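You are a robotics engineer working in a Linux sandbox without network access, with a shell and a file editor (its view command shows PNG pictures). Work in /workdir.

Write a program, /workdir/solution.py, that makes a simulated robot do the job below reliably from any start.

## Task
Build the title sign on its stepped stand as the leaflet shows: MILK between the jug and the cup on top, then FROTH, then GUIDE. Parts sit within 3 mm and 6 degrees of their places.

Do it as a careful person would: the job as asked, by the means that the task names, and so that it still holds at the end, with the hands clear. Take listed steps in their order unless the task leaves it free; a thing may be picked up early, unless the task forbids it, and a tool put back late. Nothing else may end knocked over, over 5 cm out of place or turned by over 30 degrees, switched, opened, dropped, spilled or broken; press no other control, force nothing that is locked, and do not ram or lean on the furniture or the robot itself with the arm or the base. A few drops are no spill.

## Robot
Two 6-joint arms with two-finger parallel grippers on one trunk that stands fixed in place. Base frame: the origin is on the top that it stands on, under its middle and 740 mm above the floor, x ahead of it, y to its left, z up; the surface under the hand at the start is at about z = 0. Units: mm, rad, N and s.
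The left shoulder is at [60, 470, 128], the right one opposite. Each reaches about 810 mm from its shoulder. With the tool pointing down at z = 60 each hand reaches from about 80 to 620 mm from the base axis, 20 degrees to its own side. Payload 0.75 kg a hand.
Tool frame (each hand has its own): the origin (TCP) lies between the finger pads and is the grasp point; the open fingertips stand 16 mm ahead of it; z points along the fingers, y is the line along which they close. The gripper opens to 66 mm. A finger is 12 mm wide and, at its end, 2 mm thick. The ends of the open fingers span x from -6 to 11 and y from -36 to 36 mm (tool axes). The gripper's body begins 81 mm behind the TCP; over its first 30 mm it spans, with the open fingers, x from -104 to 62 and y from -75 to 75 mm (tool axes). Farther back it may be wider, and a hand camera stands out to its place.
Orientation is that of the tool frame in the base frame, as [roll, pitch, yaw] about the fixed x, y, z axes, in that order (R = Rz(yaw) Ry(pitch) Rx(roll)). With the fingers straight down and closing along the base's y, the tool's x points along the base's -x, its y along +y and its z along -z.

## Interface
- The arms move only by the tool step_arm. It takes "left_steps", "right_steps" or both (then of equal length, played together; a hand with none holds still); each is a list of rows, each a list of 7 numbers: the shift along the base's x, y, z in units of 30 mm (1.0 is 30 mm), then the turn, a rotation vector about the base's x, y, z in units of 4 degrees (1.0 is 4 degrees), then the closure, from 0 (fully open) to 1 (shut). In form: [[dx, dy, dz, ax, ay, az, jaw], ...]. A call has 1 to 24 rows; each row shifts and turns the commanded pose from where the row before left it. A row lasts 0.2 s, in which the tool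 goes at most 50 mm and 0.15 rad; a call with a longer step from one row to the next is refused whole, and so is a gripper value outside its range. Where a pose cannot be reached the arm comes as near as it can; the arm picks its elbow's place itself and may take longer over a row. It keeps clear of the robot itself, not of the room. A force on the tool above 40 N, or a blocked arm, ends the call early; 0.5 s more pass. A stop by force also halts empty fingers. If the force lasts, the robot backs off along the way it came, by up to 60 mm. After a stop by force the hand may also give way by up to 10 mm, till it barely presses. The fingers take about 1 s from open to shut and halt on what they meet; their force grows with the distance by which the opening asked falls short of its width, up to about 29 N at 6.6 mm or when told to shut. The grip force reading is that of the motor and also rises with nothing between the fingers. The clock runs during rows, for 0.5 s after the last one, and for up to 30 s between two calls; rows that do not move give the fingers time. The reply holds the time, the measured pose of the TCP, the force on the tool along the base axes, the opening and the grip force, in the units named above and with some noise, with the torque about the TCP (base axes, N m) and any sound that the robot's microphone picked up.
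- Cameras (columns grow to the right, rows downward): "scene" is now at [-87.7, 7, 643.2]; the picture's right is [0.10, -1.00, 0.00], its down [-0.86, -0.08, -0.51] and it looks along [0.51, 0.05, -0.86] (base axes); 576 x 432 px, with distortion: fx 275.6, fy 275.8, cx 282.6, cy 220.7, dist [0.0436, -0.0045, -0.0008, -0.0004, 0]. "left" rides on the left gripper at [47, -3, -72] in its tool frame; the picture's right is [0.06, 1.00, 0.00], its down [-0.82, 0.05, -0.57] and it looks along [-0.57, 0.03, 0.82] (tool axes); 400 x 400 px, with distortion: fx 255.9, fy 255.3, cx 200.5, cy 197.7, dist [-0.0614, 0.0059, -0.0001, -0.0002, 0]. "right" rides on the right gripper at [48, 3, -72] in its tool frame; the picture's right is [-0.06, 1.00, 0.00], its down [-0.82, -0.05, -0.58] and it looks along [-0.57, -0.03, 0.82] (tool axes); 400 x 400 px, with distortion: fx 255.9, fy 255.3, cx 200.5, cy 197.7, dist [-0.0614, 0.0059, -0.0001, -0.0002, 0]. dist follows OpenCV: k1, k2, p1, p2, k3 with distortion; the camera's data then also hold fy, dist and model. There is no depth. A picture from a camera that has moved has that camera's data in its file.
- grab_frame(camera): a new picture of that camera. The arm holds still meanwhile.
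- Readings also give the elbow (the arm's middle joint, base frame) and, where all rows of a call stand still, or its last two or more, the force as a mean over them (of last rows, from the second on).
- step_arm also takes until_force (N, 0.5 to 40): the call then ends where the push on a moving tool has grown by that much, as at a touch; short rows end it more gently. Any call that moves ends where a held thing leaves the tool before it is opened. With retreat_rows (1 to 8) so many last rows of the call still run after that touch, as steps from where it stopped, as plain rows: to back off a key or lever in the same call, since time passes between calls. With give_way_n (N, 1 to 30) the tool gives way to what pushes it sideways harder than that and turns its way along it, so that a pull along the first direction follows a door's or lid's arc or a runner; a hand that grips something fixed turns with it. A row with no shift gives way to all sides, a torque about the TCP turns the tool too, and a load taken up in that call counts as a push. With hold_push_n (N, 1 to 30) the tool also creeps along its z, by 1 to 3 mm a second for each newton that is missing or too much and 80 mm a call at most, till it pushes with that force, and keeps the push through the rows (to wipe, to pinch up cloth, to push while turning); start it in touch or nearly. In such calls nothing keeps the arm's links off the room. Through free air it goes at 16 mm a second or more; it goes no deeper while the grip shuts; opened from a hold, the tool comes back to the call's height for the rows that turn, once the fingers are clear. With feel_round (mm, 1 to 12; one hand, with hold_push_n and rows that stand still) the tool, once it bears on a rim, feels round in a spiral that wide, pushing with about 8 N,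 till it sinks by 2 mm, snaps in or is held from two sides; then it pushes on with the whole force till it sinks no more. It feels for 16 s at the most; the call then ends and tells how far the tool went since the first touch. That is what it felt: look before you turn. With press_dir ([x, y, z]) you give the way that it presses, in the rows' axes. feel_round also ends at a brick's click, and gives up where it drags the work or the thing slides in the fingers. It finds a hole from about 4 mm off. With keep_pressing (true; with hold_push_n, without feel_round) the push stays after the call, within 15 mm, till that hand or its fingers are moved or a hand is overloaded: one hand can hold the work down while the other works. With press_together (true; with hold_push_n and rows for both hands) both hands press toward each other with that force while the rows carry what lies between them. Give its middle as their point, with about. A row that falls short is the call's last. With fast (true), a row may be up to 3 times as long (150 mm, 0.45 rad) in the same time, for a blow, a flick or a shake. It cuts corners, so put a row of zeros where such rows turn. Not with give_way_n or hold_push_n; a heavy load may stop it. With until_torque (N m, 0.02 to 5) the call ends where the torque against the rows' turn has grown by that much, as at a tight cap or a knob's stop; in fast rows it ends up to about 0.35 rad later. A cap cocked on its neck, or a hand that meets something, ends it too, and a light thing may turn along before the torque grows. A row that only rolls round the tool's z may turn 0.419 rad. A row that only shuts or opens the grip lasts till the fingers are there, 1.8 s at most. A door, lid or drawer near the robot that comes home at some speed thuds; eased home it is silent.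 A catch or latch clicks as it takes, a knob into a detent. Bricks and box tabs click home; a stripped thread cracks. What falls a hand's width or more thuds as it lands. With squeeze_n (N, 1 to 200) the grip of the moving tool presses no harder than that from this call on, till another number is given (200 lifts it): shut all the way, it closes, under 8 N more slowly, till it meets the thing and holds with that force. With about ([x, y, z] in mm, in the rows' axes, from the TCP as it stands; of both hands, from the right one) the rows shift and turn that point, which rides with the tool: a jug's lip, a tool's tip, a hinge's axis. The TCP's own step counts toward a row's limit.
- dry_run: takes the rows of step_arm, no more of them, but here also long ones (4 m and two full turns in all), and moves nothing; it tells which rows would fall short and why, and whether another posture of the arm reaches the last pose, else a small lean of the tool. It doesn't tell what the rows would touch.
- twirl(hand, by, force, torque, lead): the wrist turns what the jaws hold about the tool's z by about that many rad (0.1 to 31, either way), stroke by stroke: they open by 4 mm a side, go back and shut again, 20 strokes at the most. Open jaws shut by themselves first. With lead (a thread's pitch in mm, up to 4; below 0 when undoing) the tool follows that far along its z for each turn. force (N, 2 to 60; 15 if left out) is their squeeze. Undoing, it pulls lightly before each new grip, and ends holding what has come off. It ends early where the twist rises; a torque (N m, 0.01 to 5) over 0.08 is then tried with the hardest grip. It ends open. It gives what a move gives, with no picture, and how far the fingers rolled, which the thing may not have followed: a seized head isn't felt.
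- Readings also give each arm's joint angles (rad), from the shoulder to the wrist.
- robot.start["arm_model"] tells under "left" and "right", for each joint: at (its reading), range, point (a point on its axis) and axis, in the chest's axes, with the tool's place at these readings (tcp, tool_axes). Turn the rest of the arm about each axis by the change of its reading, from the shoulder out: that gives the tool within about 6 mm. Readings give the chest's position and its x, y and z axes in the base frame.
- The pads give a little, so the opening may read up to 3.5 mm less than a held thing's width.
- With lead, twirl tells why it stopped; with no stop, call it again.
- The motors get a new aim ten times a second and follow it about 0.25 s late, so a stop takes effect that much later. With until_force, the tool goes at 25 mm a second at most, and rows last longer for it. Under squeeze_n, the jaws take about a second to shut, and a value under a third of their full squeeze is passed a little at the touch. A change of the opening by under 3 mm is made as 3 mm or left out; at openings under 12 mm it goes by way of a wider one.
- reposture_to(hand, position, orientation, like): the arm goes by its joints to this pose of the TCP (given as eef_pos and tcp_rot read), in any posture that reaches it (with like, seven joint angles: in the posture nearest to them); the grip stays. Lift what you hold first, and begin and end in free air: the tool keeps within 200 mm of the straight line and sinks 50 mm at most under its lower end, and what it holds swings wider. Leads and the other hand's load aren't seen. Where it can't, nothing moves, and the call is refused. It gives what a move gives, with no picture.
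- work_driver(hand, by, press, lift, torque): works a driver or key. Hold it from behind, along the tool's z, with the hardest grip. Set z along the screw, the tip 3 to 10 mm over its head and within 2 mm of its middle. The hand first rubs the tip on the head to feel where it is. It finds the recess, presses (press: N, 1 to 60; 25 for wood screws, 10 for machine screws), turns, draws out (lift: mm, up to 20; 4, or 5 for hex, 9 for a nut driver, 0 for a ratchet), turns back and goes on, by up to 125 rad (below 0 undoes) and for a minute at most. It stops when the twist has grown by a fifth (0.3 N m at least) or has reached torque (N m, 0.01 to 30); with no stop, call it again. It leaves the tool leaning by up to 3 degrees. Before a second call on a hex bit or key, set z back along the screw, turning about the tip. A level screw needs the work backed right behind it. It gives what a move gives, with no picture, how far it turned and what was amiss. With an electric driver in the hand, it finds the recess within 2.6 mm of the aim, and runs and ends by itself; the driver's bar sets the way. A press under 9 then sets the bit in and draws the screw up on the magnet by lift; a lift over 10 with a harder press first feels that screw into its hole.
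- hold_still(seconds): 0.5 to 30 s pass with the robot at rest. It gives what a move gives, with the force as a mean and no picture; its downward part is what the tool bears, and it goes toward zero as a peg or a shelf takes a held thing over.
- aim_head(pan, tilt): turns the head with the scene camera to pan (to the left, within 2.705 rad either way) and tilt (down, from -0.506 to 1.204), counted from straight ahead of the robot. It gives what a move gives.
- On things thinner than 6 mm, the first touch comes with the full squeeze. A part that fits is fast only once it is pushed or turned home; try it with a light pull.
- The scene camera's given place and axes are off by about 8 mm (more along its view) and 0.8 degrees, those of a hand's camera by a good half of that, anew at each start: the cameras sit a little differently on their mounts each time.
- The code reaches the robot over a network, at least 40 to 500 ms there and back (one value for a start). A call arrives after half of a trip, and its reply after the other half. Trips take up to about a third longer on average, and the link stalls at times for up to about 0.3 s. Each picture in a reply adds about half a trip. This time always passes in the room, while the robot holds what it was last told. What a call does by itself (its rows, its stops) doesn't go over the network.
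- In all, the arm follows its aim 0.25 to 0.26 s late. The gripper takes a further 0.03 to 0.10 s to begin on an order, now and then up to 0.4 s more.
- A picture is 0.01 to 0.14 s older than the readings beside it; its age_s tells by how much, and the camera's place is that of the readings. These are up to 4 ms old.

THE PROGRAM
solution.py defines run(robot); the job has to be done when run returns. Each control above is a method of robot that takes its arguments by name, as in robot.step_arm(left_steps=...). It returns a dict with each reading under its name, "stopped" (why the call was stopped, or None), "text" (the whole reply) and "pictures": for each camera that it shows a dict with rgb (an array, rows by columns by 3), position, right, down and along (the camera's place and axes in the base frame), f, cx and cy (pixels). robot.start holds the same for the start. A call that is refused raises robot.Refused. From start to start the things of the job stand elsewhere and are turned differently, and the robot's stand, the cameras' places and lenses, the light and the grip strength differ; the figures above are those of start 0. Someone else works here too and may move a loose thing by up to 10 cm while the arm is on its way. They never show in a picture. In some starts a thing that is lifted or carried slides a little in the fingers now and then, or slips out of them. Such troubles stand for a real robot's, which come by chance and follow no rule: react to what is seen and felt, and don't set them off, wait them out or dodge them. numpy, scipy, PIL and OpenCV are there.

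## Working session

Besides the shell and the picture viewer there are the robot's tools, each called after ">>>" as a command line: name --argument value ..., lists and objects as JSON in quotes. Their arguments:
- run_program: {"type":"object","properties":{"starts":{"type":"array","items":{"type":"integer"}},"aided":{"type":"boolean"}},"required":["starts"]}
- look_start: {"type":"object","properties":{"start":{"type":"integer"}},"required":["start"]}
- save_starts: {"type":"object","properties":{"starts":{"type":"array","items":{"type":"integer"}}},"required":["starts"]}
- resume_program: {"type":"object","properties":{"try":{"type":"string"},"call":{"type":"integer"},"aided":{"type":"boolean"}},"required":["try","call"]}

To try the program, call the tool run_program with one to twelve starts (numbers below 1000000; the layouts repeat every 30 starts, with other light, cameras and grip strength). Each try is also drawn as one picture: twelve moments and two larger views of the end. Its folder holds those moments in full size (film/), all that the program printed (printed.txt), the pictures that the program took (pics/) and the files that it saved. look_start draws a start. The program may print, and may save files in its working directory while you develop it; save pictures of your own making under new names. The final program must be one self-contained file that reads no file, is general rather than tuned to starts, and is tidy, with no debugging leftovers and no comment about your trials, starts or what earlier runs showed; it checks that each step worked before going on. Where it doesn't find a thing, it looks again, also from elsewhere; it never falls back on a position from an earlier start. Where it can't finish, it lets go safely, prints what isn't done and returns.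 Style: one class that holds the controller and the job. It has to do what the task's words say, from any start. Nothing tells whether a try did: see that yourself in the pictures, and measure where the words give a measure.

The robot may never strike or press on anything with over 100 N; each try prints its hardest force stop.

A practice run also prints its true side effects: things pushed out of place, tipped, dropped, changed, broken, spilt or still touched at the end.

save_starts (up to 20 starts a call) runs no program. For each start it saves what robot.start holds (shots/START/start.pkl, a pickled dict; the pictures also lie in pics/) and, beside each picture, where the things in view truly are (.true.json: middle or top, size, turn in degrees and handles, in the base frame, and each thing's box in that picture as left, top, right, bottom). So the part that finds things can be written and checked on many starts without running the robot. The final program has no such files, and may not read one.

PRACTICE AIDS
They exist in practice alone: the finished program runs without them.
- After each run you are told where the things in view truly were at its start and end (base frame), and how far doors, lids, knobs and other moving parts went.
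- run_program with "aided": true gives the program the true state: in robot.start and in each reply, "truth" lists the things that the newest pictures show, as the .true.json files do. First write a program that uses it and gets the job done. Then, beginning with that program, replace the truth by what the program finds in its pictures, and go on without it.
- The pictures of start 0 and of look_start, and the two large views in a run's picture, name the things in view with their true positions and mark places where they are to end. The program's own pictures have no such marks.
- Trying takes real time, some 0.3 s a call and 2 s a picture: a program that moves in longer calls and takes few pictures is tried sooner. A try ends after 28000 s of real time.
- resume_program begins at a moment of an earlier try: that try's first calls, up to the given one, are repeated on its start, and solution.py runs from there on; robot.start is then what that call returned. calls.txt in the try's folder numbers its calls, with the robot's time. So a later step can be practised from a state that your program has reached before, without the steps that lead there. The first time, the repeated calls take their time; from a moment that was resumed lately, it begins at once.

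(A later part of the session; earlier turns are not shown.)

View /workdir/tmp/g2.png

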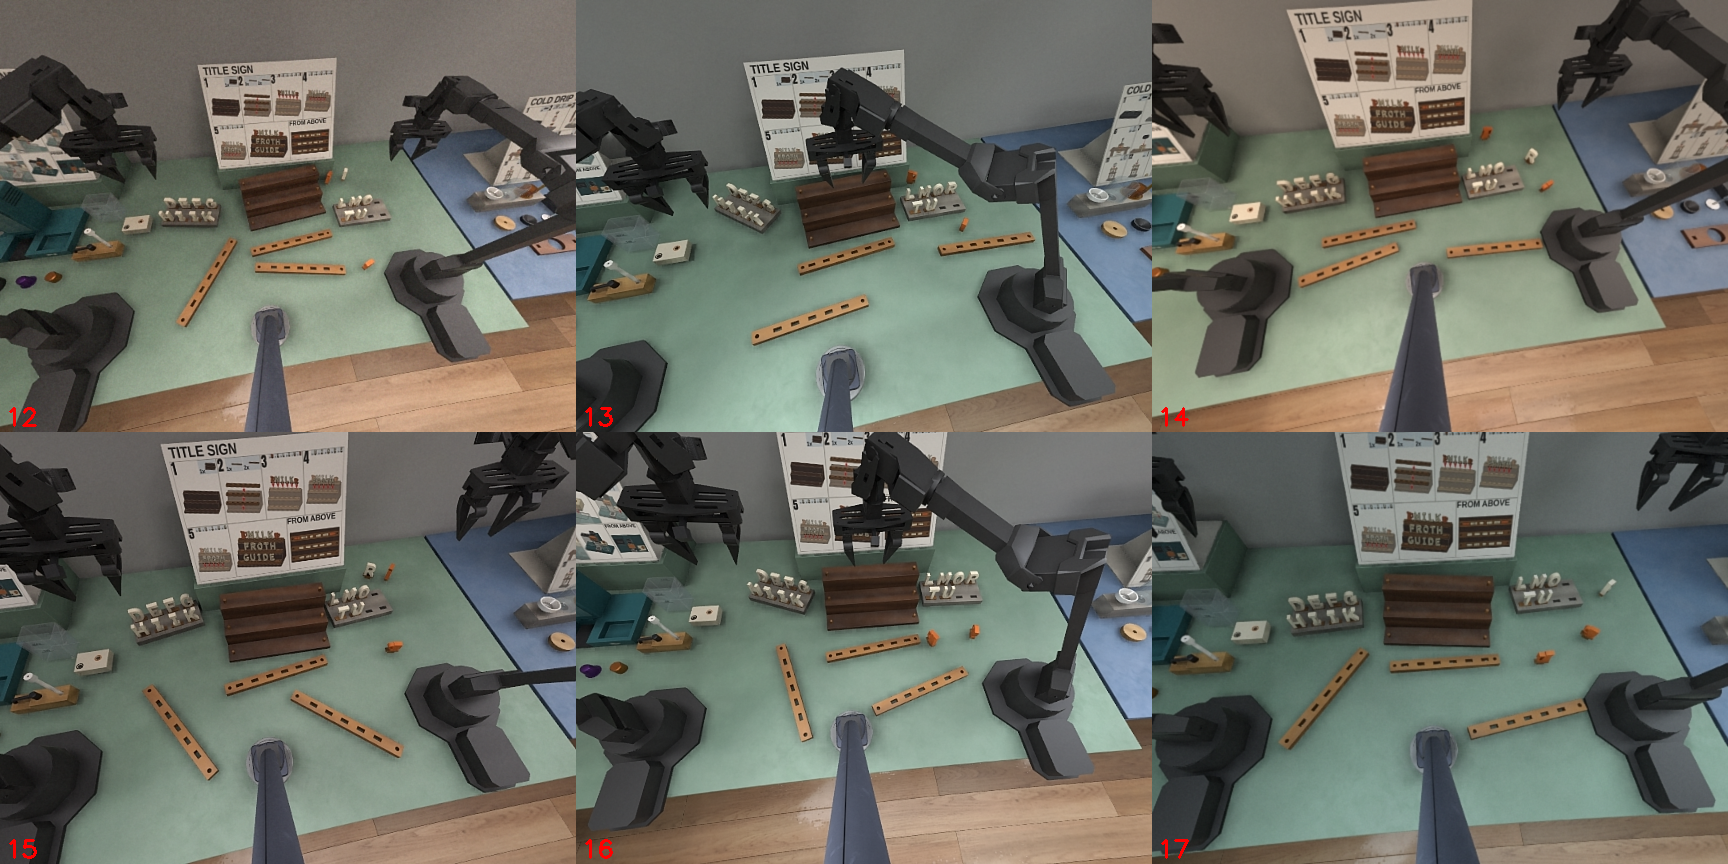

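View /workdir/tmp/g3.png

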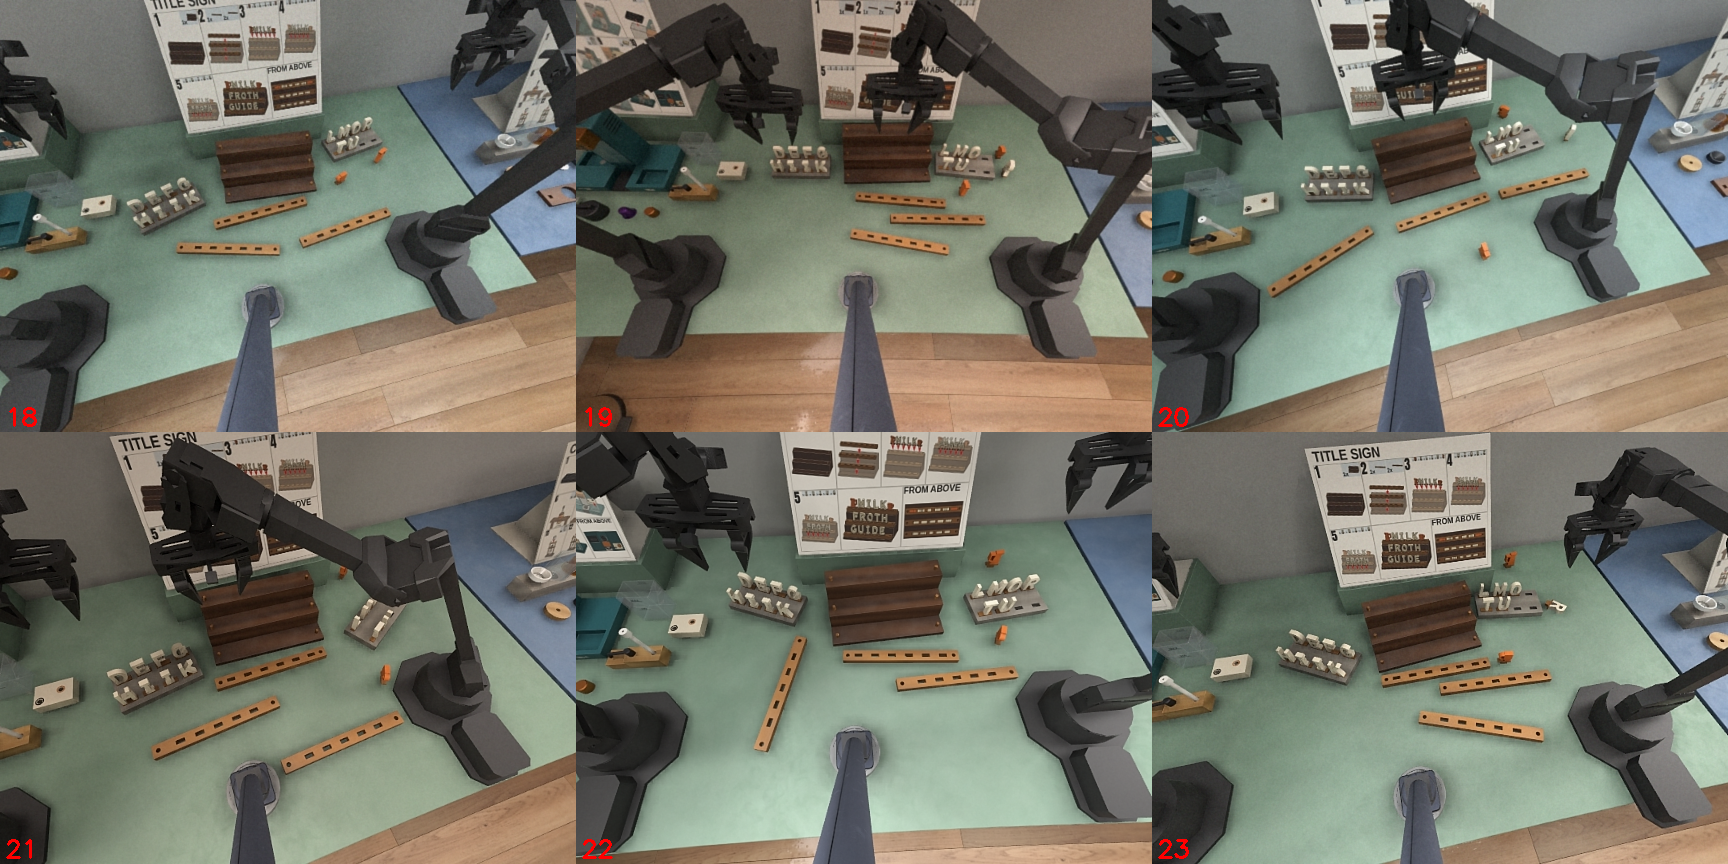

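View /workdir/tmp/g4.png

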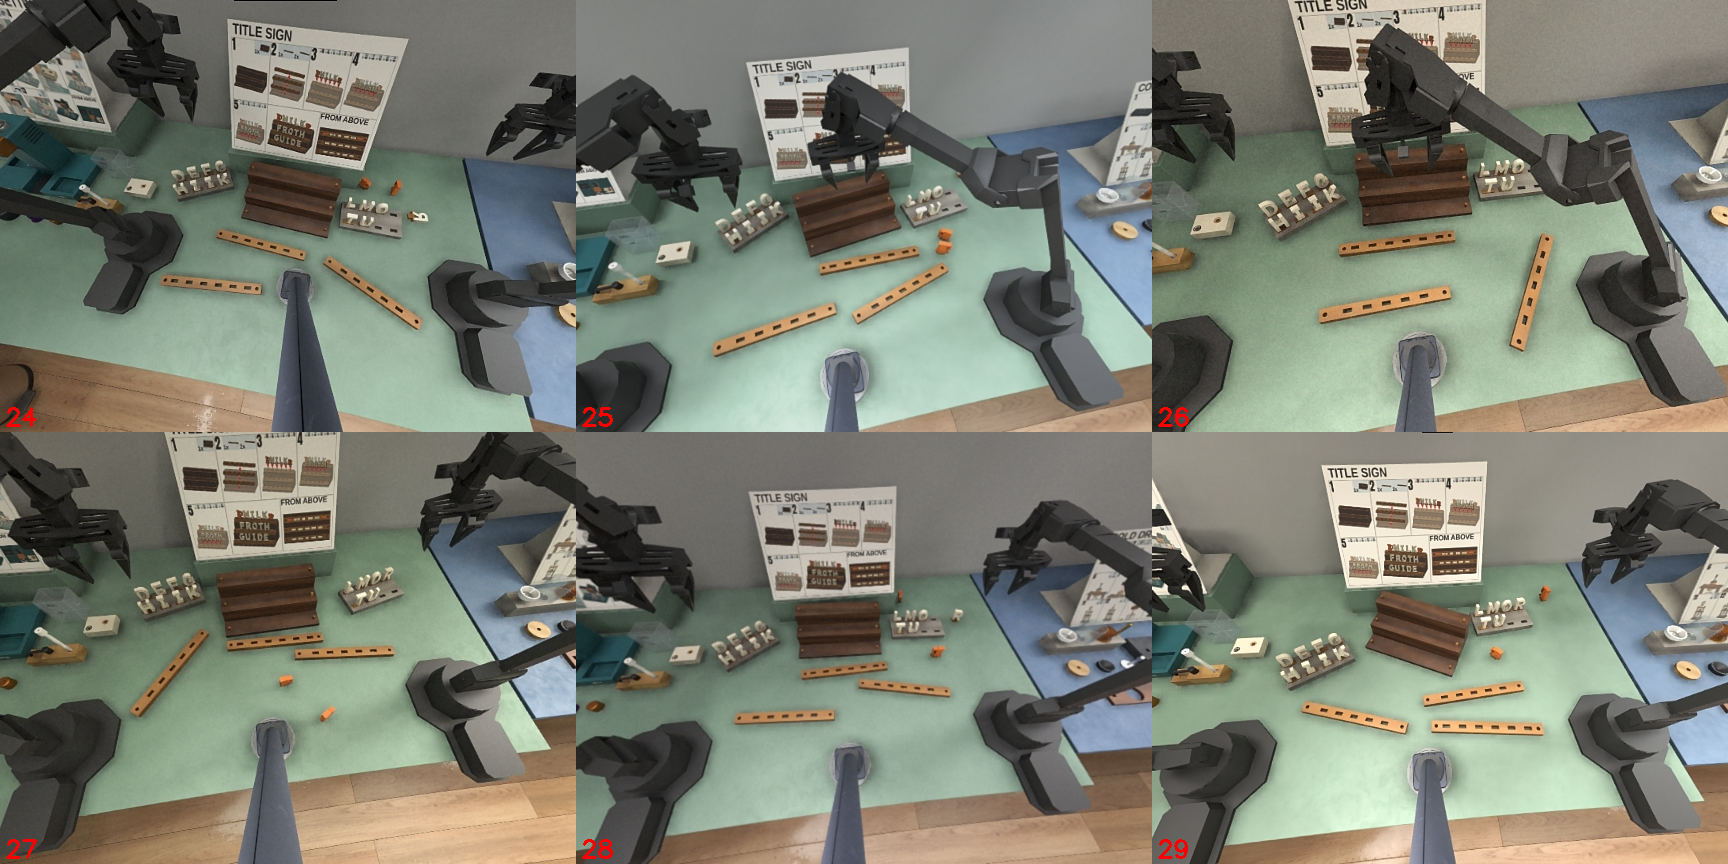

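```bash
cd /workdir; cat > solution.py <<'EOF'
import numpy as np, time, pickle, os, sys
from scipy.spatial.transform import Rotation as Rot
np.set_printoptions(precision=2, suppress=True, linewidth=200)
def pose(r,h): return np.array(r[h+'_eef_pos']), Rot.from_euler('xyz', r[h+'_tcp_rot']).as_matrix()
def run(robot):
    print(os.getcwd(), sys.version, os.listdir('.'), [a for a in dir(robot) if not a.startswith('_')])
    r=robot.start
    print(r.keys())
    print([ (t['name'],t['centre'],t['yaw']) for t in r.get('truth',[])] if isinstance(r.get('truth'),list) else r.get('truth'))
    def st(rows,h='right',**k):
        t=time.time()
        r=robot.step_arm(**{h+'_steps':rows},**k)
        p,R=pose(r,h)
        print('t',r['time'],'real %.2f'%(time.time()-t),p,np.array(r[h+'_tcp_rot']),r[h+'_wrist_force'],r[h+'_grip_width'],r['stopped'],list(r.get('pictures',{}).keys()))
        return r
    r=st([[0,0,0,0,0,0,0]]); print(r['text']); print(r.keys())
    r=st([[0,0,0,0,0,0,0]])
    r=st([[0,1,0,0,0,0,0]]*5)
    r=st([[0,0,0,0,0,0,0]])
    r=st([[0,0,0,0,0,0,0]])
    for ax in range(3):
        for sg in (1,-1):
            print('axis',ax,sg)
            for i in range(10):
                row=[0]*7; row[ax]=sg*1/30
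                r=st([row])
    r=robot.grab_frame(camera='right'); print(r['text']); print(r.keys())
    r=robot.dry_run(right_steps=[[0,15,0,0,0,0,0],[5,10,0,0,0,0,0]]); print(r)
EOF
```

```text
(no output)
```

>>> run_program --starts '[0]' --aided true

```text
start 0: the program ran to its end; ended at 65 s after 67 calls; force stops 0; side effects: none; picture: runs/004_start0/film.png
truly, at the start (base frame, mm): stepped sign stand middle [400.0, 3.0, 59.0], turned -94.0 degrees; five-slot rail middle [175.0, 196.0, 8.0], turned -92.0 degrees; letter g middle [406.0, 210.0, 37.0], turned -99.0 degrees; letter u middle [431.0, -273.0, 38.0], turned -54.0 degrees; letter i middle [358.0, 264.0, 38.0], turned -99.0 degrees; letter d middle [428.0, 346.0, 38.0], turned -99.0 degrees; letter e middle [421.0, 301.0, 38.0], turned -99.0 degrees; five-slot rail middle [174.0, -181.0, 8.0], turned 73.0 degrees; letter f middle [413.0, 255.0, 38.0], turned -99.0 degrees; letter r middle [531.0, -314.0, 38.0], turned -54.0 degrees; letter o middle [504.0, -277.0, 37.0], turned -54.0 degrees; letter t middle [404.0, -235.0, 38.0], turned -54.0 degrees; letter h middle [373.0, 355.0, 38.0], turned -99.0 degrees; six-slot rail middle [267.0, 27.0, 8.0], turned -91.0 degrees; wooden jug picture middle [268.0, -293.0, 29.0], turned -178.0 degrees; letter m middle [477.0, -240.0, 38.0], turned -54.0 degrees
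truly, at the end (base frame, mm): stepped sign stand middle [400.0, 3.0, 59.0], turned -94.0 degrees; five-slot rail middle [175.0, 196.0, 8.0], turned -92.0 degrees; letter g middle [406.0, 210.0, 37.0], turned -99.0 degrees; letter u middle [431.0, -273.0, 38.0], turned -54.0 degrees; letter i middle [358.0, 264.0, 38.0], turned -99.0 degrees; letter d middle [428.0, 346.0, 38.0], turned -99.0 degrees; letter e middle [421.0, 301.0, 38.0], turned -99.0 degrees; five-slot rail middle [174.0, -181.0, 8.0], turned 73.0 degrees; letter f middle [413.0, 255.0, 38.0], turned -99.0 degrees; letter r middle [531.0, -314.0, 38.0], turned -54.0 degrees; letter o middle [504.0, -277.0, 37.0], turned -54.0 degrees; letter t middle [404.0, -235.0, 38.0], turned -54.0 degrees; letter h middle [373.0, 355.0, 38.0], turned -99.0 degrees; six-slot rail middle [267.0, 27.0, 8.0], turned -91.0 degrees; wooden jug picture middle [268.0, -293.0, 29.0], turned -178.0 degrees; letter m middle [477.0, -240.0, 38.0], turned -54.0 degrees
 short: row 1, 2 (row 1: the arm is stretched; short by 178.0 mm and 0.0 rad; no clear posture reaches the last pose from here)', 'right hand would fall short': 'row 1, 2 (row 1: the arm is stretched; short by 178.0 mm and 0.0 rad; no clear posture reaches the last pose from here)', 'truth': [{'name': 'stepped sign stand', 'centre': [400.0, 3.0, 59.0], 'size': [284.0, 156.0, 118.0], 'yaw': -94.0, 'tilt': 0, 'foot_top_z': [0.0, 118.0]}, {'name': 'five-slot rail', 'centre': [175.0, 196.0, 8.0], 'size': [280.0, 28.0, 16.0], 'yaw': -92.0, 'tilt': 0, 'foot_top_z': [0.0, 16.0]}, {'name': 'letter g', 'centre': [406.0, 210.0, 37.0], 'size': [34.0, 12.0, 57.0], 'yaw': -99.0, 'tilt': 0, 'foot_top_z': [9.0, 66.0]}, {'name': 'letter u', 'centre': [431.0, -273.0, 38.0],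 'size': [34.0, 12.0, 57.0], 'yaw': -54.0, 'tilt': 0, 'foot_top_z': [9.0, 66.0]}, {'name': 'letter i', 'centre': [358.0, 264.0, 38.0], 'size': [34.0, 12.0, 57.0], 'yaw': -99.0, 'tilt': 0, 'foot_top_z': [9.0, 66.0]}, {'name': 'letter d', 'centre': [428.0, 346.0, 38.0], 'size': [34.0, 12.0, 57.0], 'yaw': -99.0, 'tilt': 0, 'foot_top_z': [9.0, 66.0]}, {'name': 'letter e', 'centre': [421.0, 301.0, 38.0], 'size': [34.0, 12.0, 57.0], 'yaw': -99.0, 'tilt': 0, 'foot_top_z': [9.0, 66.0]}, {'name': 'five-slot rail', 'centre': [174.0, -181.0, 8.0], 'size': [280.0, 28.0, 16.0], 'yaw': 73.0, 'tilt': 0, 'foot_top_z': [0.0, 16.0]}, {'name': 'letter f', 'centre': [413.0, 255.0, 38.0], 'size': [34.0, 12.0, 57.0], 'yaw': -99.0, 'tilt': 0, 'foot_top_z': [9.0, 66.0]}, {'name': 'letter r', 'centre': [531.0, -314.0, 38.0], 'size': [34.0, 12.0, 57.0], 'yaw': -54.0, 'tilt': 0, 'foot_top_z': [9.0, 66.0]}, {'name': 'letter o', 'centre': [504.0, -277.0, 37.0], 'size': [34.0, 12.0, 57.0], 'yaw': -54.0, 'tilt': 0, 'foot_top_z': [9.0, 66.0]}, {'name': 'letter t', 'centre': [404.0, -235.0, 38.0], 'size': [34.0, 12.0, 57.0], 'yaw': -54.0, 'tilt': 0, 'foot_top_z': [9.0, 66.0]}, {'name': 'letter h', 'centre': [373.0, 355.0, 38.0], 'size': [34.0, 12.0, 57.0], 'yaw': -99.0, 'tilt': 0, 'foot_top_z': [9.0, 66.0]}, {'name': 'six-slot rail', 'centre': [267.0, 27.0, 8.0], 'size': [280.0, 28.0, 16.0], 'yaw': -91.0, 'tilt': 0, 'foot_top_z': [0.0, 16.0]}, {'name': 'wooden jug picture', 'centre': [268.0, -293.0, 29.0], 'size': [34.0, 12.0, 57.0], 'yaw': -178.0, 'tilt': 0, 'foot_top_z': [0.0, 57.0]}, {'name': 'letter m', 'centre': [477.0, -240.0, 38.0], 'size': [34.0, 12.0, 57.0], 'yaw': -54.0, 'tilt': 0, 'foot_top_z': [9.0, 66.0]}], 'pictures': {}}
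```

```bash
cd /workdir; ls -R runs/004_start0 | head -40; cut -c1-260 runs/004_start0/printed.txt | grep -v "^\[(" | head -120; head -5 runs/004_start0/calls.txt
```

```text
runs/004_start0:
calls.txt
film
film.png
pics
printed.txt
solution.py

runs/004_start0/film:
00_0s.png
01_6s.png
02_11s.png
03_17s.png
04_23s.png
05_29s.png
06_41s.png
07_47s.png
08_53s.png
09_58s.png
10_64s.png
11_65s.png

runs/004_start0/pics:
000_left.json
000_left.png
000_right.json
000_right.png
000_scene.json
000_scene.png
077_right.json
077_right.png
/workdir/runs/004_start0 3.13.15 (main, Aug  5 2026, 12:25:43) [GCC 15.3.0] ['.link', 'solution.py', 'printed.txt', 'pics'] ['Refused', 'start']
dict_keys(['stopped', 'text', 'time', 'left_eef_pos', 'left_tcp_rot', 'left_wrist_force', 'left_torque', 'left_grip_width', 'left_finger_force', 'left_joint angles', 'left_elbow', 'right_eef_pos', 'right_tcp_rot', 'right_wrist_force', 'right_torque', 'right_gr
t 0.9 real 0.47 [ 395.6 -469.8  203.4] [-3.14 -0.01 -3.14] [1.3, 0.0, 1.6] 66.0 None []
time: 0.9
left_eef_pos: [286.3, 305.3, 344.9]
left_tcp_rot: [3.136, -0.01, 3.141]
left_wrist_force: [-0.6, 1.5, -0.9]
left_mean force: [-0.61, 0.87, -1.57]
left_torque: [-0.07, -0.12, -0.01]
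left_grip_width: 66.0
left_finger_force: 0.1
left_joint angles: [0.628, -0.183, 0.0, 1.377, 0.003, 1.962, 0.628]
left_elbow: [62.8, 468.1, 434.0]
right_eef_pos: [395.6, -469.8, 203.4]
right_tcp_rot: [-3.14, -0.014, -3.141]
right_wrist_force: [1.3, 0.0, 1.6]
right_mean force: [1.35, -0.21, 1.03]
right_torque: [-0.02, 0.15, -0.03]
right_grip_width: 66.0
right_finger_force: 0.2
right_joint angles: [0.002, -0.066, 0.0, 1.731, -0.002, 1.491, 0.0]
right_elbow: [100.1, -470.1, 431.0]
right joints allow a turn about the tool's z of: [2.967, -2.967]
chest position: [-0.0, 0.0, 128.1]
chest axes: [[1.0, 0.0, 0.0], [0.0, 1.0, 0.0], [0.0, 0.0, 1.0]]
head pan, tilt: [0.096, 1.037]
dict_keys(['stopped', 'text', 'time', 'left_eef_pos', 'left_tcp_rot', 'left_wrist_force', 'left_mean force', 'left_torque', 'left_grip_width', 'left_finger_force', 'left_joint angles', 'left_elbow', 'right_eef_pos', 'right_tcp_rot', 'right_wrist_force', 'right
t 1.8 real 0.47 [ 395.6 -469.8  203.3] [-3.14 -0.01 -3.14] [1.9, 0.3, 0.6] 66.0 None []
t 3.6 real 0.83 [ 392.9 -321.6  200.9] [-3.13 -0.01 -3.14] [-7.7, -2.7, -4.3] 66.0 None []
t 4.6 real 0.47 [ 393.6 -321.4  202.2] [-3.13 -0.01 -3.14] [-7.9, -3.9, -3.7] 66.0 None []
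t 5.6 real 0.47 [ 393.7 -321.4  202.4] [-3.13 -0.01 -3.14] [-7.0, -3.9, -3.6] 66.0 None []
axis 0 1
t 6.6 real 0.86 [ 394.1 -321.2  202.6] [-3.13 -0.01 -3.14] [-8.1, -3.3, -3.7] 66.0 None []
t 7.5 real 0.46 [ 395.1 -320.5  202.7] [-3.13 -0.01 -3.14] [-8.0, -3.1, -4.5] 66.0 None []
t 8.5 real 0.48 [ 396.  -320.6  201.9] [-3.13 -0.01 -3.14] [-7.5, -3.5, -3.3] 66.0 None []
t 9.5 real 0.47 [ 397.  -320.2  202.2] [-3.13 -0.01 -3.14] [-8.4, -3.0, -3.1] 66.0 None []
t 10.5 real 0.47 [ 397.9 -319.9  202.3] [-3.13 -0.01 -3.14] [-7.1, -3.7, -5.1] 66.0 None []
t 11.4 real 0.50 [ 398.8 -320.   202.4] [-3.13 -0.01 -3.14] [-8.7, -3.5, -3.6] 66.0 None []
t 12.4 real 0.88 [ 399.9 -319.4  202.4] [-3.13 -0.01 -3.14] [-8.4, -3.2, -5.0] 66.0 None []
t 13.4 real 0.48 [ 401.4 -320.1  202.5] [-3.13 -0.01  3.14] [-9.1, -3.5, -4.8] 66.0 None []
t 14.4 real 0.48 [ 402.7 -319.6  202.6] [-3.13 -0.01 -3.14] [-7.5, -3.1, -4.2] 66.0 None []
t 15.4 real 0.47 [ 403.7 -319.3  202.8] [-3.13 -0.01 -3.14] [-8.7, -2.6, -4.4] 66.0 None []
axis 0 -1
t 16.3 real 0.47 [ 404.  -319.7  202.9] [-3.13 -0.01  3.14] [-3.7, -2.6, -1.9] 66.0 None []
t 17.3 real 0.50 [ 404.1 -319.7  202.9] [-3.13 -0.01  3.14] [-1.7, -1.3, -0.9] 66.0 None []
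t 18.3 real 0.83 [ 404.  -319.7  202.9] [-3.13 -0.01  3.14] [4.4, 2.3, 2.5] 66.0 None []
t 19.3 real 0.49 [ 403.4 -320.   202. ] [-3.13 -0.01 -3.14] [7.2, 2.5, 3.4] 66.0 None []
t 20.3 real 0.47 [ 403.1 -320.1  201.6] [-3.13 -0.01 -3.14] [7.3, 2.0, 2.3] 66.0 None []
t 21.3 real 0.48 [ 402.2 -320.   200.7] [-3.13 -0.02  3.14] [8.2, 3.7, 3.1] 66.0 None []
t 22.2 real 0.48 [ 401.  -320.2  199.4] [-3.13 -0.02  3.14] [9.0, 4.2, 2.9] 66.0 None []
t 23.2 real 0.49 [ 399.7 -320.5  198.9] [-3.13 -0.02 -3.14] [9.8, 4.5, 2.7] 66.0 None []
t 24.2 real 0.84 [ 399.4 -320.2  198.9] [-3.13 -0.02 -3.14] [9.6, 4.3, 2.7] 66.0 None []
t 25.2 real 0.45 [ 398.4 -320.1  199. ] [-3.13 -0.02 -3.14] [10.1, 3.9, 2.7] 66.0 None []
axis 1 1
t 26.1 real 0.48 [ 398.  -319.   199.3] [-3.13 -0.02 -3.14] [7.7, 3.7, 2.0] 66.0 None []
t 27.1 real 0.48 [ 397.5 -318.3  199. ] [-3.13 -0.02 -3.14] [3.5, 2.1, -1.0] 66.0 None []
t 28.1 real 0.47 [ 397.3 -317.8  199.1] [-3.13 -0.02 -3.14] [3.6, 1.8, -0.9] 66.0 None []
t 29.1 real 0.46 [ 396.9 -317.   199.5] [-3.13 -0.02 -3.14] [5.5, 3.0, 1.5] 66.0 None []
t 30.1 real 0.88 [ 396.6 -316.6  199.4] [-3.13 -0.02 -3.14] [5.9, 1.6, 2.0] 66.0 None []
t 31.0 real 0.50 [ 396.4 -316.1  199.4] [-3.13 -0.02 -3.14] [1.5, -0.1, -0.3] 66.0 None []
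t 32.0 real 0.52 [ 395.7 -314.4  199.4] [-3.13 -0.02 -3.14] [0.7, -0.4, -1.5] 66.0 None []
t 33.0 real 0.50 [ 395.3 -313.5  199.7] [-3.13 -0.02 -3.14] [-3.4, -2.0, -3.0] 66.0 None []
t 34.0 real 0.51 [ 395.5 -312.6  200.8] [-3.13 -0.02 -3.14] [-5.8, -3.2, -3.2] 66.0 None []
t 35.0 real 0.52 [ 395.5 -311.3  200.8] [-3.13 -0.02 -3.14] [-5.1, -2.8, -4.1] 66.0 None []
axis 1 -1
t 35.9 real 0.89 [ 395.6 -311.3  201. ] [-3.13 -0.02 -3.14] [-3.9, -2.4, -3.0] 66.0 None []
t 36.9 real 0.47 [ 395.7 -311.2  201.2] [-3.13 -0.02 -3.14] [-3.1, -1.2, -3.1] 66.0 None []
t 37.9 real 0.47 [ 395.8 -311.3  201.3] [-3.13 -0.02 -3.14] [1.5, 1.3, -1.2] 66.0 None []
t 38.9 real 0.48 [ 396.3 -312.5  201.4] [-3.13 -0.02 -3.14] [4.3, 2.7, 1.8] 66.0 None []
t 39.9 real 0.47 [ 396.4 -312.9  201.3] [-3.13 -0.02 -3.14] [6.1, 4.1, 3.1] 66.0 None []
t 40.8 real 0.49 [ 396.5 -314.8  200.6] [-3.13 -0.02 -3.14] [7.6, 4.2, 3.2] 66.0 None []
t 41.8 real 0.80 [ 396.6 -315.5  200.5] [-3.13 -0.02 -3.14] [9.1, 4.3, 3.1] 66.0 None []
t 42.8 real 0.50 [ 396.7 -316.   200.4] [-3.13 -0.02 -3.14] [6.8, 4.2, 2.1] 66.0 None []
t 43.8 real 0.48 [ 396.8 -317.2  200.1] [-3.13 -0.02 -3.14] [8.2, 4.3, 2.9] 66.0 None []
t 44.7 real 0.49 [ 397.1 -318.3  199.8] [-3.13 -0.02 -3.14] [7.8, 3.4, 1.6] 66.0 None []
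axis 2 1
t 45.7 real 0.50 [ 397.  -318.4  199.9] [-3.13 -0.02 -3.14] [4.6, 2.6, -0.3] 66.0 None []
t 46.7 real 0.49 [ 396.7 -318.5  200. ] [-3.13 -0.02 -3.14] [4.0, 2.3, -2.0] 66.0 None []
t 47.7 real 0.89 [ 396.  -318.9  200.2] [-3.13 -0.02 -3.14] [2.3, 1.7, -3.0] 66.0 None []
t 48.7 real 0.47 [ 396.  -319.   200.4] [-3.13 -0.02 -3.14] [2.1, 2.3, -3.1] 66.0 None []
t 49.6 real 0.46 [ 395.4 -319.5  200.5] [-3.13 -0.03 -3.14] [0.0, -0.1, -5.7] 66.0 None []
t 50.6 real 0.47 [ 396.  -319.4  202.7] [-3.13 -0.03 -3.14] [-1.7, -1.1, -6.0] 66.0 None []
t 51.6 real 0.46 [ 395.8 -319.8  203. ] [-3.13 -0.03 -3.14] [1.3, 0.1, -4.9] 66.0 None []
t 52.6 real 0.48 [ 395.5 -319.8  203.3] [-3.13 -0.03 -3.14] [1.0, 0.5, -4.6] 66.0 None []
t 53.5 real 0.86 [ 395.4 -319.9  204.2] [-3.13 -0.03 -3.14] [-0.1, 0.1, -5.8] 66.0 None []
t 54.5 real 0.47 [ 395.1 -320.1  204.9] [-3.13 -0.03 -3.14] [0.8, 0.6, -5.3] 66.0 None []
axis 2 -1
t 55.5 real 0.47 [ 395.3 -319.9  205.5] [-3.13 -0.03 -3.14] [-0.7, 0.3, -5.3] 66.0 None []
t 56.5 real 0.46 [ 395.4 -319.9  205.8] [-3.13 -0.03 -3.14] [0.2, 0.4, -2.8] 66.0 None []
t 57.5 real 0.46 [ 395.7 -320.   206.1] [-3.13 -0.03 -3.14] [0.6, 0.9, -1.4] 66.0 None []
t 58.4 real 0.45 [ 396.2 -319.8  206.2] [-3.13 -0.02  3.14] [2.6, 1.6, -0.1] 66.0 None []
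t 59.4 real 0.83 [ 396.6 -319.3  206.2] [-3.13 -0.02  3.14] [6.6, 2.6, 1.5] 66.0 None []
t 60.4 real 0.53 [ 397.  -319.   205.4] [-3.13 -0.02 -3.14] [7.2, 3.1, 3.8] 66.0 None []
t 61.4 real 0.47 [ 396.9 -319.1  205.1] [-3.13 -0.02 -3.14] [6.5, 4.5, 3.0] 66.0 None []
t 62.4 real 0.58 [ 396.5 -319.6  203.1] [-3.13 -0.02  3.14] [8.0, 3.6, 3.6] 66.0 None []
t 63.3 real 0.50 [ 396.6 -319.6  202.8] [-3.13 -0.02 -3.14] [7.4, 3.5, 4.4] 66.0 None []
t 64.3 real 0.49 [ 396.2 -319.4  201. ] [-3.13 -0.02 -3.14] [6.3, 3.7, 2.9] 66.0 None []
taken
dict_keys(['stopped', 'text', 'taken', 'truth', 'pictures'])
{'stopped': None, 'text': 'right hand would fall short: row 1, 2 (row 1: the arm is stretched; short by 178.0 mm and 0.0 rad; no clear posture reaches the last pose from here)', 'right hand would fall short': 'row 1, 2 (row 1: the arm is stretched; short by 17
1 0.9 s step_arm
2 1.8 s step_arm
3 3.6 s step_arm
4 4.6 s step_arm
5 5.6 s step_arm
```

```bash
cd /workdir; cat > lib.py <<'EOF'
import numpy as np, time, pickle, os, sys, cv2
from scipy.spatial.transform import Rotation as Rot
np.set_printoptions(precision=2, suppress=True, linewidth=200)
R0=np.diag([-1.,1,-1])
def rz(a): return Rot.from_euler('z',a,degrees=True).as_matrix()
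def ry(a): return Rot.from_euler('y',a,degrees=True).as_matrix()
def rx(a): return Rot.from_euler('x',a,degrees=True).as_matrix()
def ori(yaw,lean=0,side=0): return rz(yaw)@ry(-lean)@rx(side)@R0
def pose(r,h): return np.array(r[h+'_eef_pos']), Rot.from_euler('xyz', r[h+'_tcp_rot']).as_matrix()
class Dev:
    def __init__(s,robot):
        s.robot=robot; s.r=robot.start
        s.cmd={h:pose(s.r,h) for h in('left','right')}
        s.jaw={'left':0.,'right':0.}
        s.n=0
    def move(s,h,p,R=None,jaw=None,step=45,ang=0.14,extra=0,quiet=False,**k):
        p0,Ra=s.cmd[h]; p=np.array(p,float)
        if R is None: R=Ra
        if jaw is not None: s.jaw[h]=jaw
        w=Rot.from_matrix(R@Ra.T).as_rotvec()
        n=int(max(1,np.ceil(np.linalg.norm(p-p0)/step),np.ceil(np.linalg.norm(w)/ang)))
        rows=[[*((p-p0)/n/30),*(np.degrees(w)/n/4),s.jaw[h]]]*n+[[0,0,0,0,0,0,s.jaw[h]]]*extra
        for i in range(0,len(rows),24):
            s.r=s.robot.step_arm(**{h+'_steps':[[float(x) for x in r] for r in rows[i:i+24]]},**k)
            if s.r['stopped']: print('STOPPED',s.r['stopped']); break
        s.cmd[h]=(p,R)
        q,Q=pose(s.r,h)
        if not quiet: print('t',s.r['time'],h,'cmd',p,'err',q-p,np.degrees(Rot.from_matrix(Q@R.T).as_rotvec()),'F',s.r[h+'_wrist_force'],'w',s.r[h+'_grip_width'],s.r[h+'_joint angles'])
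        return s.r
    def snap(s,cam,name=None):
        r=s.robot.grab_frame(camera=cam)
        d=dict(pic=r['pictures'][cam],cam=cam,truth=r.get('truth'),read={k:v for k,v in s.r.items() if k not in('pictures','truth','text','arm_model')})
        pickle.dump(d,open('v%03d_%s.pkl'%(s.n,name or cam),'wb')); s.n+=1
        return d
    def look(s,h,target,dist,yaw,lean,name=None,**k):
        R=ori(yaw,lean)
        along=R@np.array([-0.57,0,0.82]); cam=np.array(target)-dist*along
        p=cam-R@np.array([47,0,-72])
        s.move(h,p,R,extra=1,**k)
        return s.snap(h,name)
EOF
cat > solution.py <<'EOF'
import sys; sys.path.insert(0,'/workdir')
from lib import *
def run(robot):
    d=Dev(robot)
    d.snap('scene')
    # jug
    d.move('right',[300,-400,250],ori(0))
    d.look('right',[268,-293,-10],200,90,0,'jug')
    d.look('right',[268,-293,15],150,90,25,'jug')
    d.look('right',[268,-293,15],150,45,20,'jug')
    d.move('right',[250,-300,200],ori(0))
    d.look('right',[290,-190,10],160,20,20,'cup')
    d.look('right',[290,-190,10],160,60,20,'cup')
    d.move('right',[250,-300,200],ori(0))
    d.look('right',[455,-275,10],240,36,0,'rackR')
    d.look('right',[455,-275,10],230,36,25,'rackR')
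    d.move('right',[380,-300,200],ori(36))
    d.look('right',[470,-300,0],190,36,-25,'rackR')
    d.move('right',[380,-300,250],ori(36))
    d.move('right',[250,-150,250],ori(0))
    d.look('right',[380,-40,0],330,0,0,'stand')
    d.look('right',[350,-120,20],170,0,0,'stand')
    d.move('right',[250,-150,200],ori(0))
    d.look('right',[270,-60,0],160,0,-25,'rail6')
    d.look('right',[270,-40,0],160,90,-10,'rail6')
    d.move('right',[250,-150,250],ori(0))
    d.look('right',[560,-10,230],240,0,40,'leaflet')
    d.look('right',[540,-10,160],170,0,35,'leaflet')
    d.move('right',[300,-150,300],ori(0))
    d.move('right',[300,-400,250],ori(0))
    d.look('right',[440,-100,100],330,85,30,'side')
    d.move('right',[300,-400,250],ori(0))
    d.look('left',[390,280,10],240,-9,0,'rackL')
    d.look('left',[390,280,10],230,-9,25,'rackL')
    d.move('left',[300,280,200],ori(-9))
    d.look('left',[390,280,10],230,-99,0,'rackL')
    d.snap('scene')
EOF
```

```text
(no output)
```

>>> run_program --starts '[0]' --aided true

```text
start 0: the program ran to its end; ended at 72 s after 50 calls; force stops 0; side effects: none; picture: runs/005_start0/film.png
truly, at the start (base frame, mm): stepped sign stand middle [400.0, 3.0, 59.0], turned -94.0 degrees; five-slot rail middle [175.0, 196.0, 8.0], turned -92.0 degrees; letter g middle [406.0, 210.0, 37.0], turned -99.0 degrees; letter u middle [431.0, -273.0, 38.0], turned -54.0 degrees; letter i middle [358.0, 264.0, 38.0], turned -99.0 degrees; letter d middle [428.0, 346.0, 38.0], turned -99.0 degrees; letter e middle [421.0, 301.0, 38.0], turned -99.0 degrees; five-slot rail middle [174.0, -181.0, 8.0], turned 73.0 degrees; letter f middle [413.0, 255.0, 38.0], turned -99.0 degrees; letter r middle [531.0,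 -314.0, 38.0], turned -54.0 degrees; letter o middle [504.0, -277.0, 37.0], turned -54.0 degrees; letter t middle [404.0, -235.0, 38.0], turned -54.0 degrees; letter h middle [373.0, 355.0, 38.0], turned -99.0 degrees; six-slot rail middle [267.0, 27.0, 8.0], turned -91.0 degrees; wooden jug picture middle [268.0, -293.0, 29.0], turned -178.0 degrees; letter m middle [477.0, -240.0, 38.0], turned -54.0 degrees
truly, at the end (base frame, mm): stepped sign stand middle [400.0, 3.0, 59.0], turned -94.0 degrees; five-slot rail middle [175.0, 196.0, 8.0], turned -92.0 degrees; letter g middle [406.0, 210.0, 37.0], turned -99.0 degrees; letter u middle [431.0, -273.0, 38.0], turned -54.0 degrees; letter i middle [358.0, 264.0, 38.0], turned -99.0 degrees; letter d middle [428.0, 346.0, 38.0], turned -99.0 degrees; letter e middle [421.0, 301.0, 38.0], turned -99.0 degrees; five-slot rail middle [174.0, -181.0, 8.0], turned 73.0 degrees; letter f middle [413.0, 255.0, 38.0], turned -99.0 degrees; letter r middle [531.0, -314.0, 38.0], turned -54.0 degrees; letter o middle [504.0, -277.0, 37.0], turned -54.0 degrees; letter t middle [404.0, -235.0, 38.0], turned -54.0 degrees; letter h middle [373.0, 355.0, 38.0], turned -99.0 degrees; six-slot rail middle [267.0, 27.0, 8.0], turned -91.0 degrees; wooden jug picture middle [271.0, -322.0, 6.0], turned -173.0 degrees; letter m middle [477.0, -240.0, 38.0], turned -54.0 degrees
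026]
t 32.7 right cmd [238.9 -40.  198.6] err [ 1.  -6.4 -0.6] [-1.18 -0.29  0.32] F [-5.0, -11.8, -3.3] w 66.0 [1.175, 0.37, 0.0, 1.162, -0.012, 1.627, 1.168]
t 34.9 right cmd [ 300.1 -120.    87.4] err [-1.3 -1.6 -5.3] [-1.52  0.17 -0.03] F [5.4, 9.3, -0.7] w 66.0 [0.976, 0.314, 0.0, 1.642, -0.012, 1.21, 0.979]
t 36.6 right cmd [ 250. -150.  200.] err [-0.1 -0.1 -9.6] [-1.7   0.23  0.21] F [0.5, 0.3, -4.7] w 66.0 [1.042, 0.066, 0.0, 1.616, -0.012, 1.487, 1.038]
t 38.4 right cmd [254.96 -60.    72.33] err [-2.46 -4.   -1.23] [-1.02 -0.7  -0.02] F [-7.0, -10.3, -0.9] w 66.0 [0.979, 0.557, 0.0, 1.346, 0.34, 1.503, 0.915]
t 42.2 right cmd [270.   -73.25  65.98] err [-0.5  -3.35 -9.38] [-0.83  0.99 -0.25] F [6.0, 11.8, -0.6] w 66.0 [1.112, 0.517, 0.0, 1.417, -0.068, 1.386, -0.438]
t 45.8 right cmd [ 250. -150.  250.] err [ 0.   0.  -8.7] [-1.93  0.39  0.61] F [-0.2, 0.1, -4.8] w 66.0 [1.04, 0.066, 0.0, 1.447, -0.01, 1.662, 1.03]
t 47.7 right cmd [410.99 -10.   267.88] err [ 0.71 -2.3  -6.18] [-1.22  0.29 -0.18] F [-7.1, -15.6, -5.7] w 66.0 [1.119, 0.623, 0.0, 0.682, -0.623, 1.518, 1.045]
t 49.7 right cmd [460.47 -10.   186.59] err [ 0.43 -3.6   0.01] [-0.26 -0.7  -0.28] F [0.7, 1.7, 4.1] w 66.0 [1.014, 0.71, 0.0, 0.752, -0.536, 1.356, 1.047]
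t 52.2 right cmd [ 300. -150.  300.] err [ 2.4  1.  -4.7] [-1.01 -0.4  -0.04] F [6.5, 10.3, 5.3] w 66.0 [0.932, 0.194, 0.0, 1.093, -0.017, 1.864, 0.927]
t 54.2 right cmd [ 300. -400.  250.] err [ 1.8 -3.9  1.2] [-0.49  0.   -0.21] F [6.8, 2.9, 3.0] w 66.0 [0.272, -0.354, 0.0, 1.855, -0.007, 1.642, 0.276]
t 57.6 right cmd [ 420.7  -320.65  201.44] err [-1.5  -1.55 -2.24] [ 0.39  0.84 -0.01] F [-7.4, -0.7, -3.3] w 66.0 [0.133, 0.007, 0.0, 1.752, 0.538, 1.312, -1.47]
t 61.1 right cmd [ 300. -400.  250.] err [ 1.  -1.5 -2.9] [-0.32  0.57 -0.09] F [0.8, -0.7, -4.8] w 66.0 [0.279, -0.349, 0.0, 1.866, -0.002, 1.639, 0.279]
t 63.1 left cmd [301.31 294.05 134.8 ] err [-1.01  0.15  5.1 ] [-0.23 -0.14  0.49] F [0.7, -1.2, 4.4] w 66.0 [0.63, -0.155, 0.0, 2.046, 0.002, 1.248, 0.48]
t 65.3 left cmd [266.05 299.63  80.13] err [-1.35  0.77  1.07] [0.06 0.18 0.16] F [5.1, -5.4, 0.7] w 66.0 [0.908, -0.363, 0.0, 2.524, -0.456, 0.707, 1.059]
t 67.3 left cmd [300. 280. 200.] err [-3.   3.1 -3.4] [-0.05 -0.11  0.14] F [-5.2, 5.0, -4.0] w 66.0 [0.667, -0.183, 0.0, 1.878, 0.0, 1.445, 0.511]
t 70.7 left cmd [403.16 363.06 126.6 ] err [-5.06 -0.06 -1.  ] [-0.02  1.72  0.18] F [-4.1, 0.5, -0.1] w 66.0 [0.3, 0.058, 0.0, 1.847, 0.009, 1.264, -1.428]
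```

```bash
cd /workdir; cat > sheet.py <<'EOF'
import sys,pickle,cv2,numpy as np,glob
def sheet(files,out,cols=3,scale=1.5,rot=True):
    ims=[]
    for f in files:
        d=pickle.load(open(f,'rb')); im=d['pic']['rgb'][:,:,::-1]
        if rot and d['cam']!='scene': im=im[::-1,::-1]
        im=cv2.resize(im,(int(400*scale),int(400*scale)),interpolation=cv2.INTER_CUBIC).copy()
        cv2.putText(im,f.split('/')[-1][:-4],(5,20),0,0.7,(0,0,255),2); ims.append(im)
    while len(ims)%cols: ims.append(ims[0]*0)
    cv2.imwrite(out,np.vstack([np.hstack(ims[i:i+cols]) for i in range(0,len(ims),cols)]))
if __name__=='__main__':
    d=sys.argv[1]; idx=[int(a) for a in sys.argv[4:]]
    sheet([glob.glob(f'{d}/v{i:03d}_*.pkl')[0] for i in idx],'tmp/s.png',int(sys.argv[2]),float(sys.argv[3]))
EOF
ls runs/005_start0; python3 sheet.py runs/005_start0 3 1.5 1 2 3 4 5 6; cp tmp/s.png tmp/s1.png;  python3 sheet.py runs/005_start0 3 1.5 7 8 9 10 11 12; cp tmp/s.png tmp/s2.png; python3 sheet.py runs/005_start0 3 1.5 13 14 15 16 17 18
```

```text
calls.txt
film
film.png
pics
printed.txt
solution.py
v000_scene.pkl
v001_jug.pkl
v002_jug.pkl
v003_jug.pkl
v004_cup.pkl
v005_cup.pkl
v006_rackR.pkl
v007_rackR.pkl
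v008_rackR.pkl
v009_stand.pkl
v010_stand.pkl
v011_rail6.pkl
v012_rail6.pkl
v013_leaflet.pkl
v014_leaflet.pkl
v015_side.pkl
v016_rackL.pkl
v017_rackL.pkl
v018_rackL.pkl
v019_scene.pkl
```

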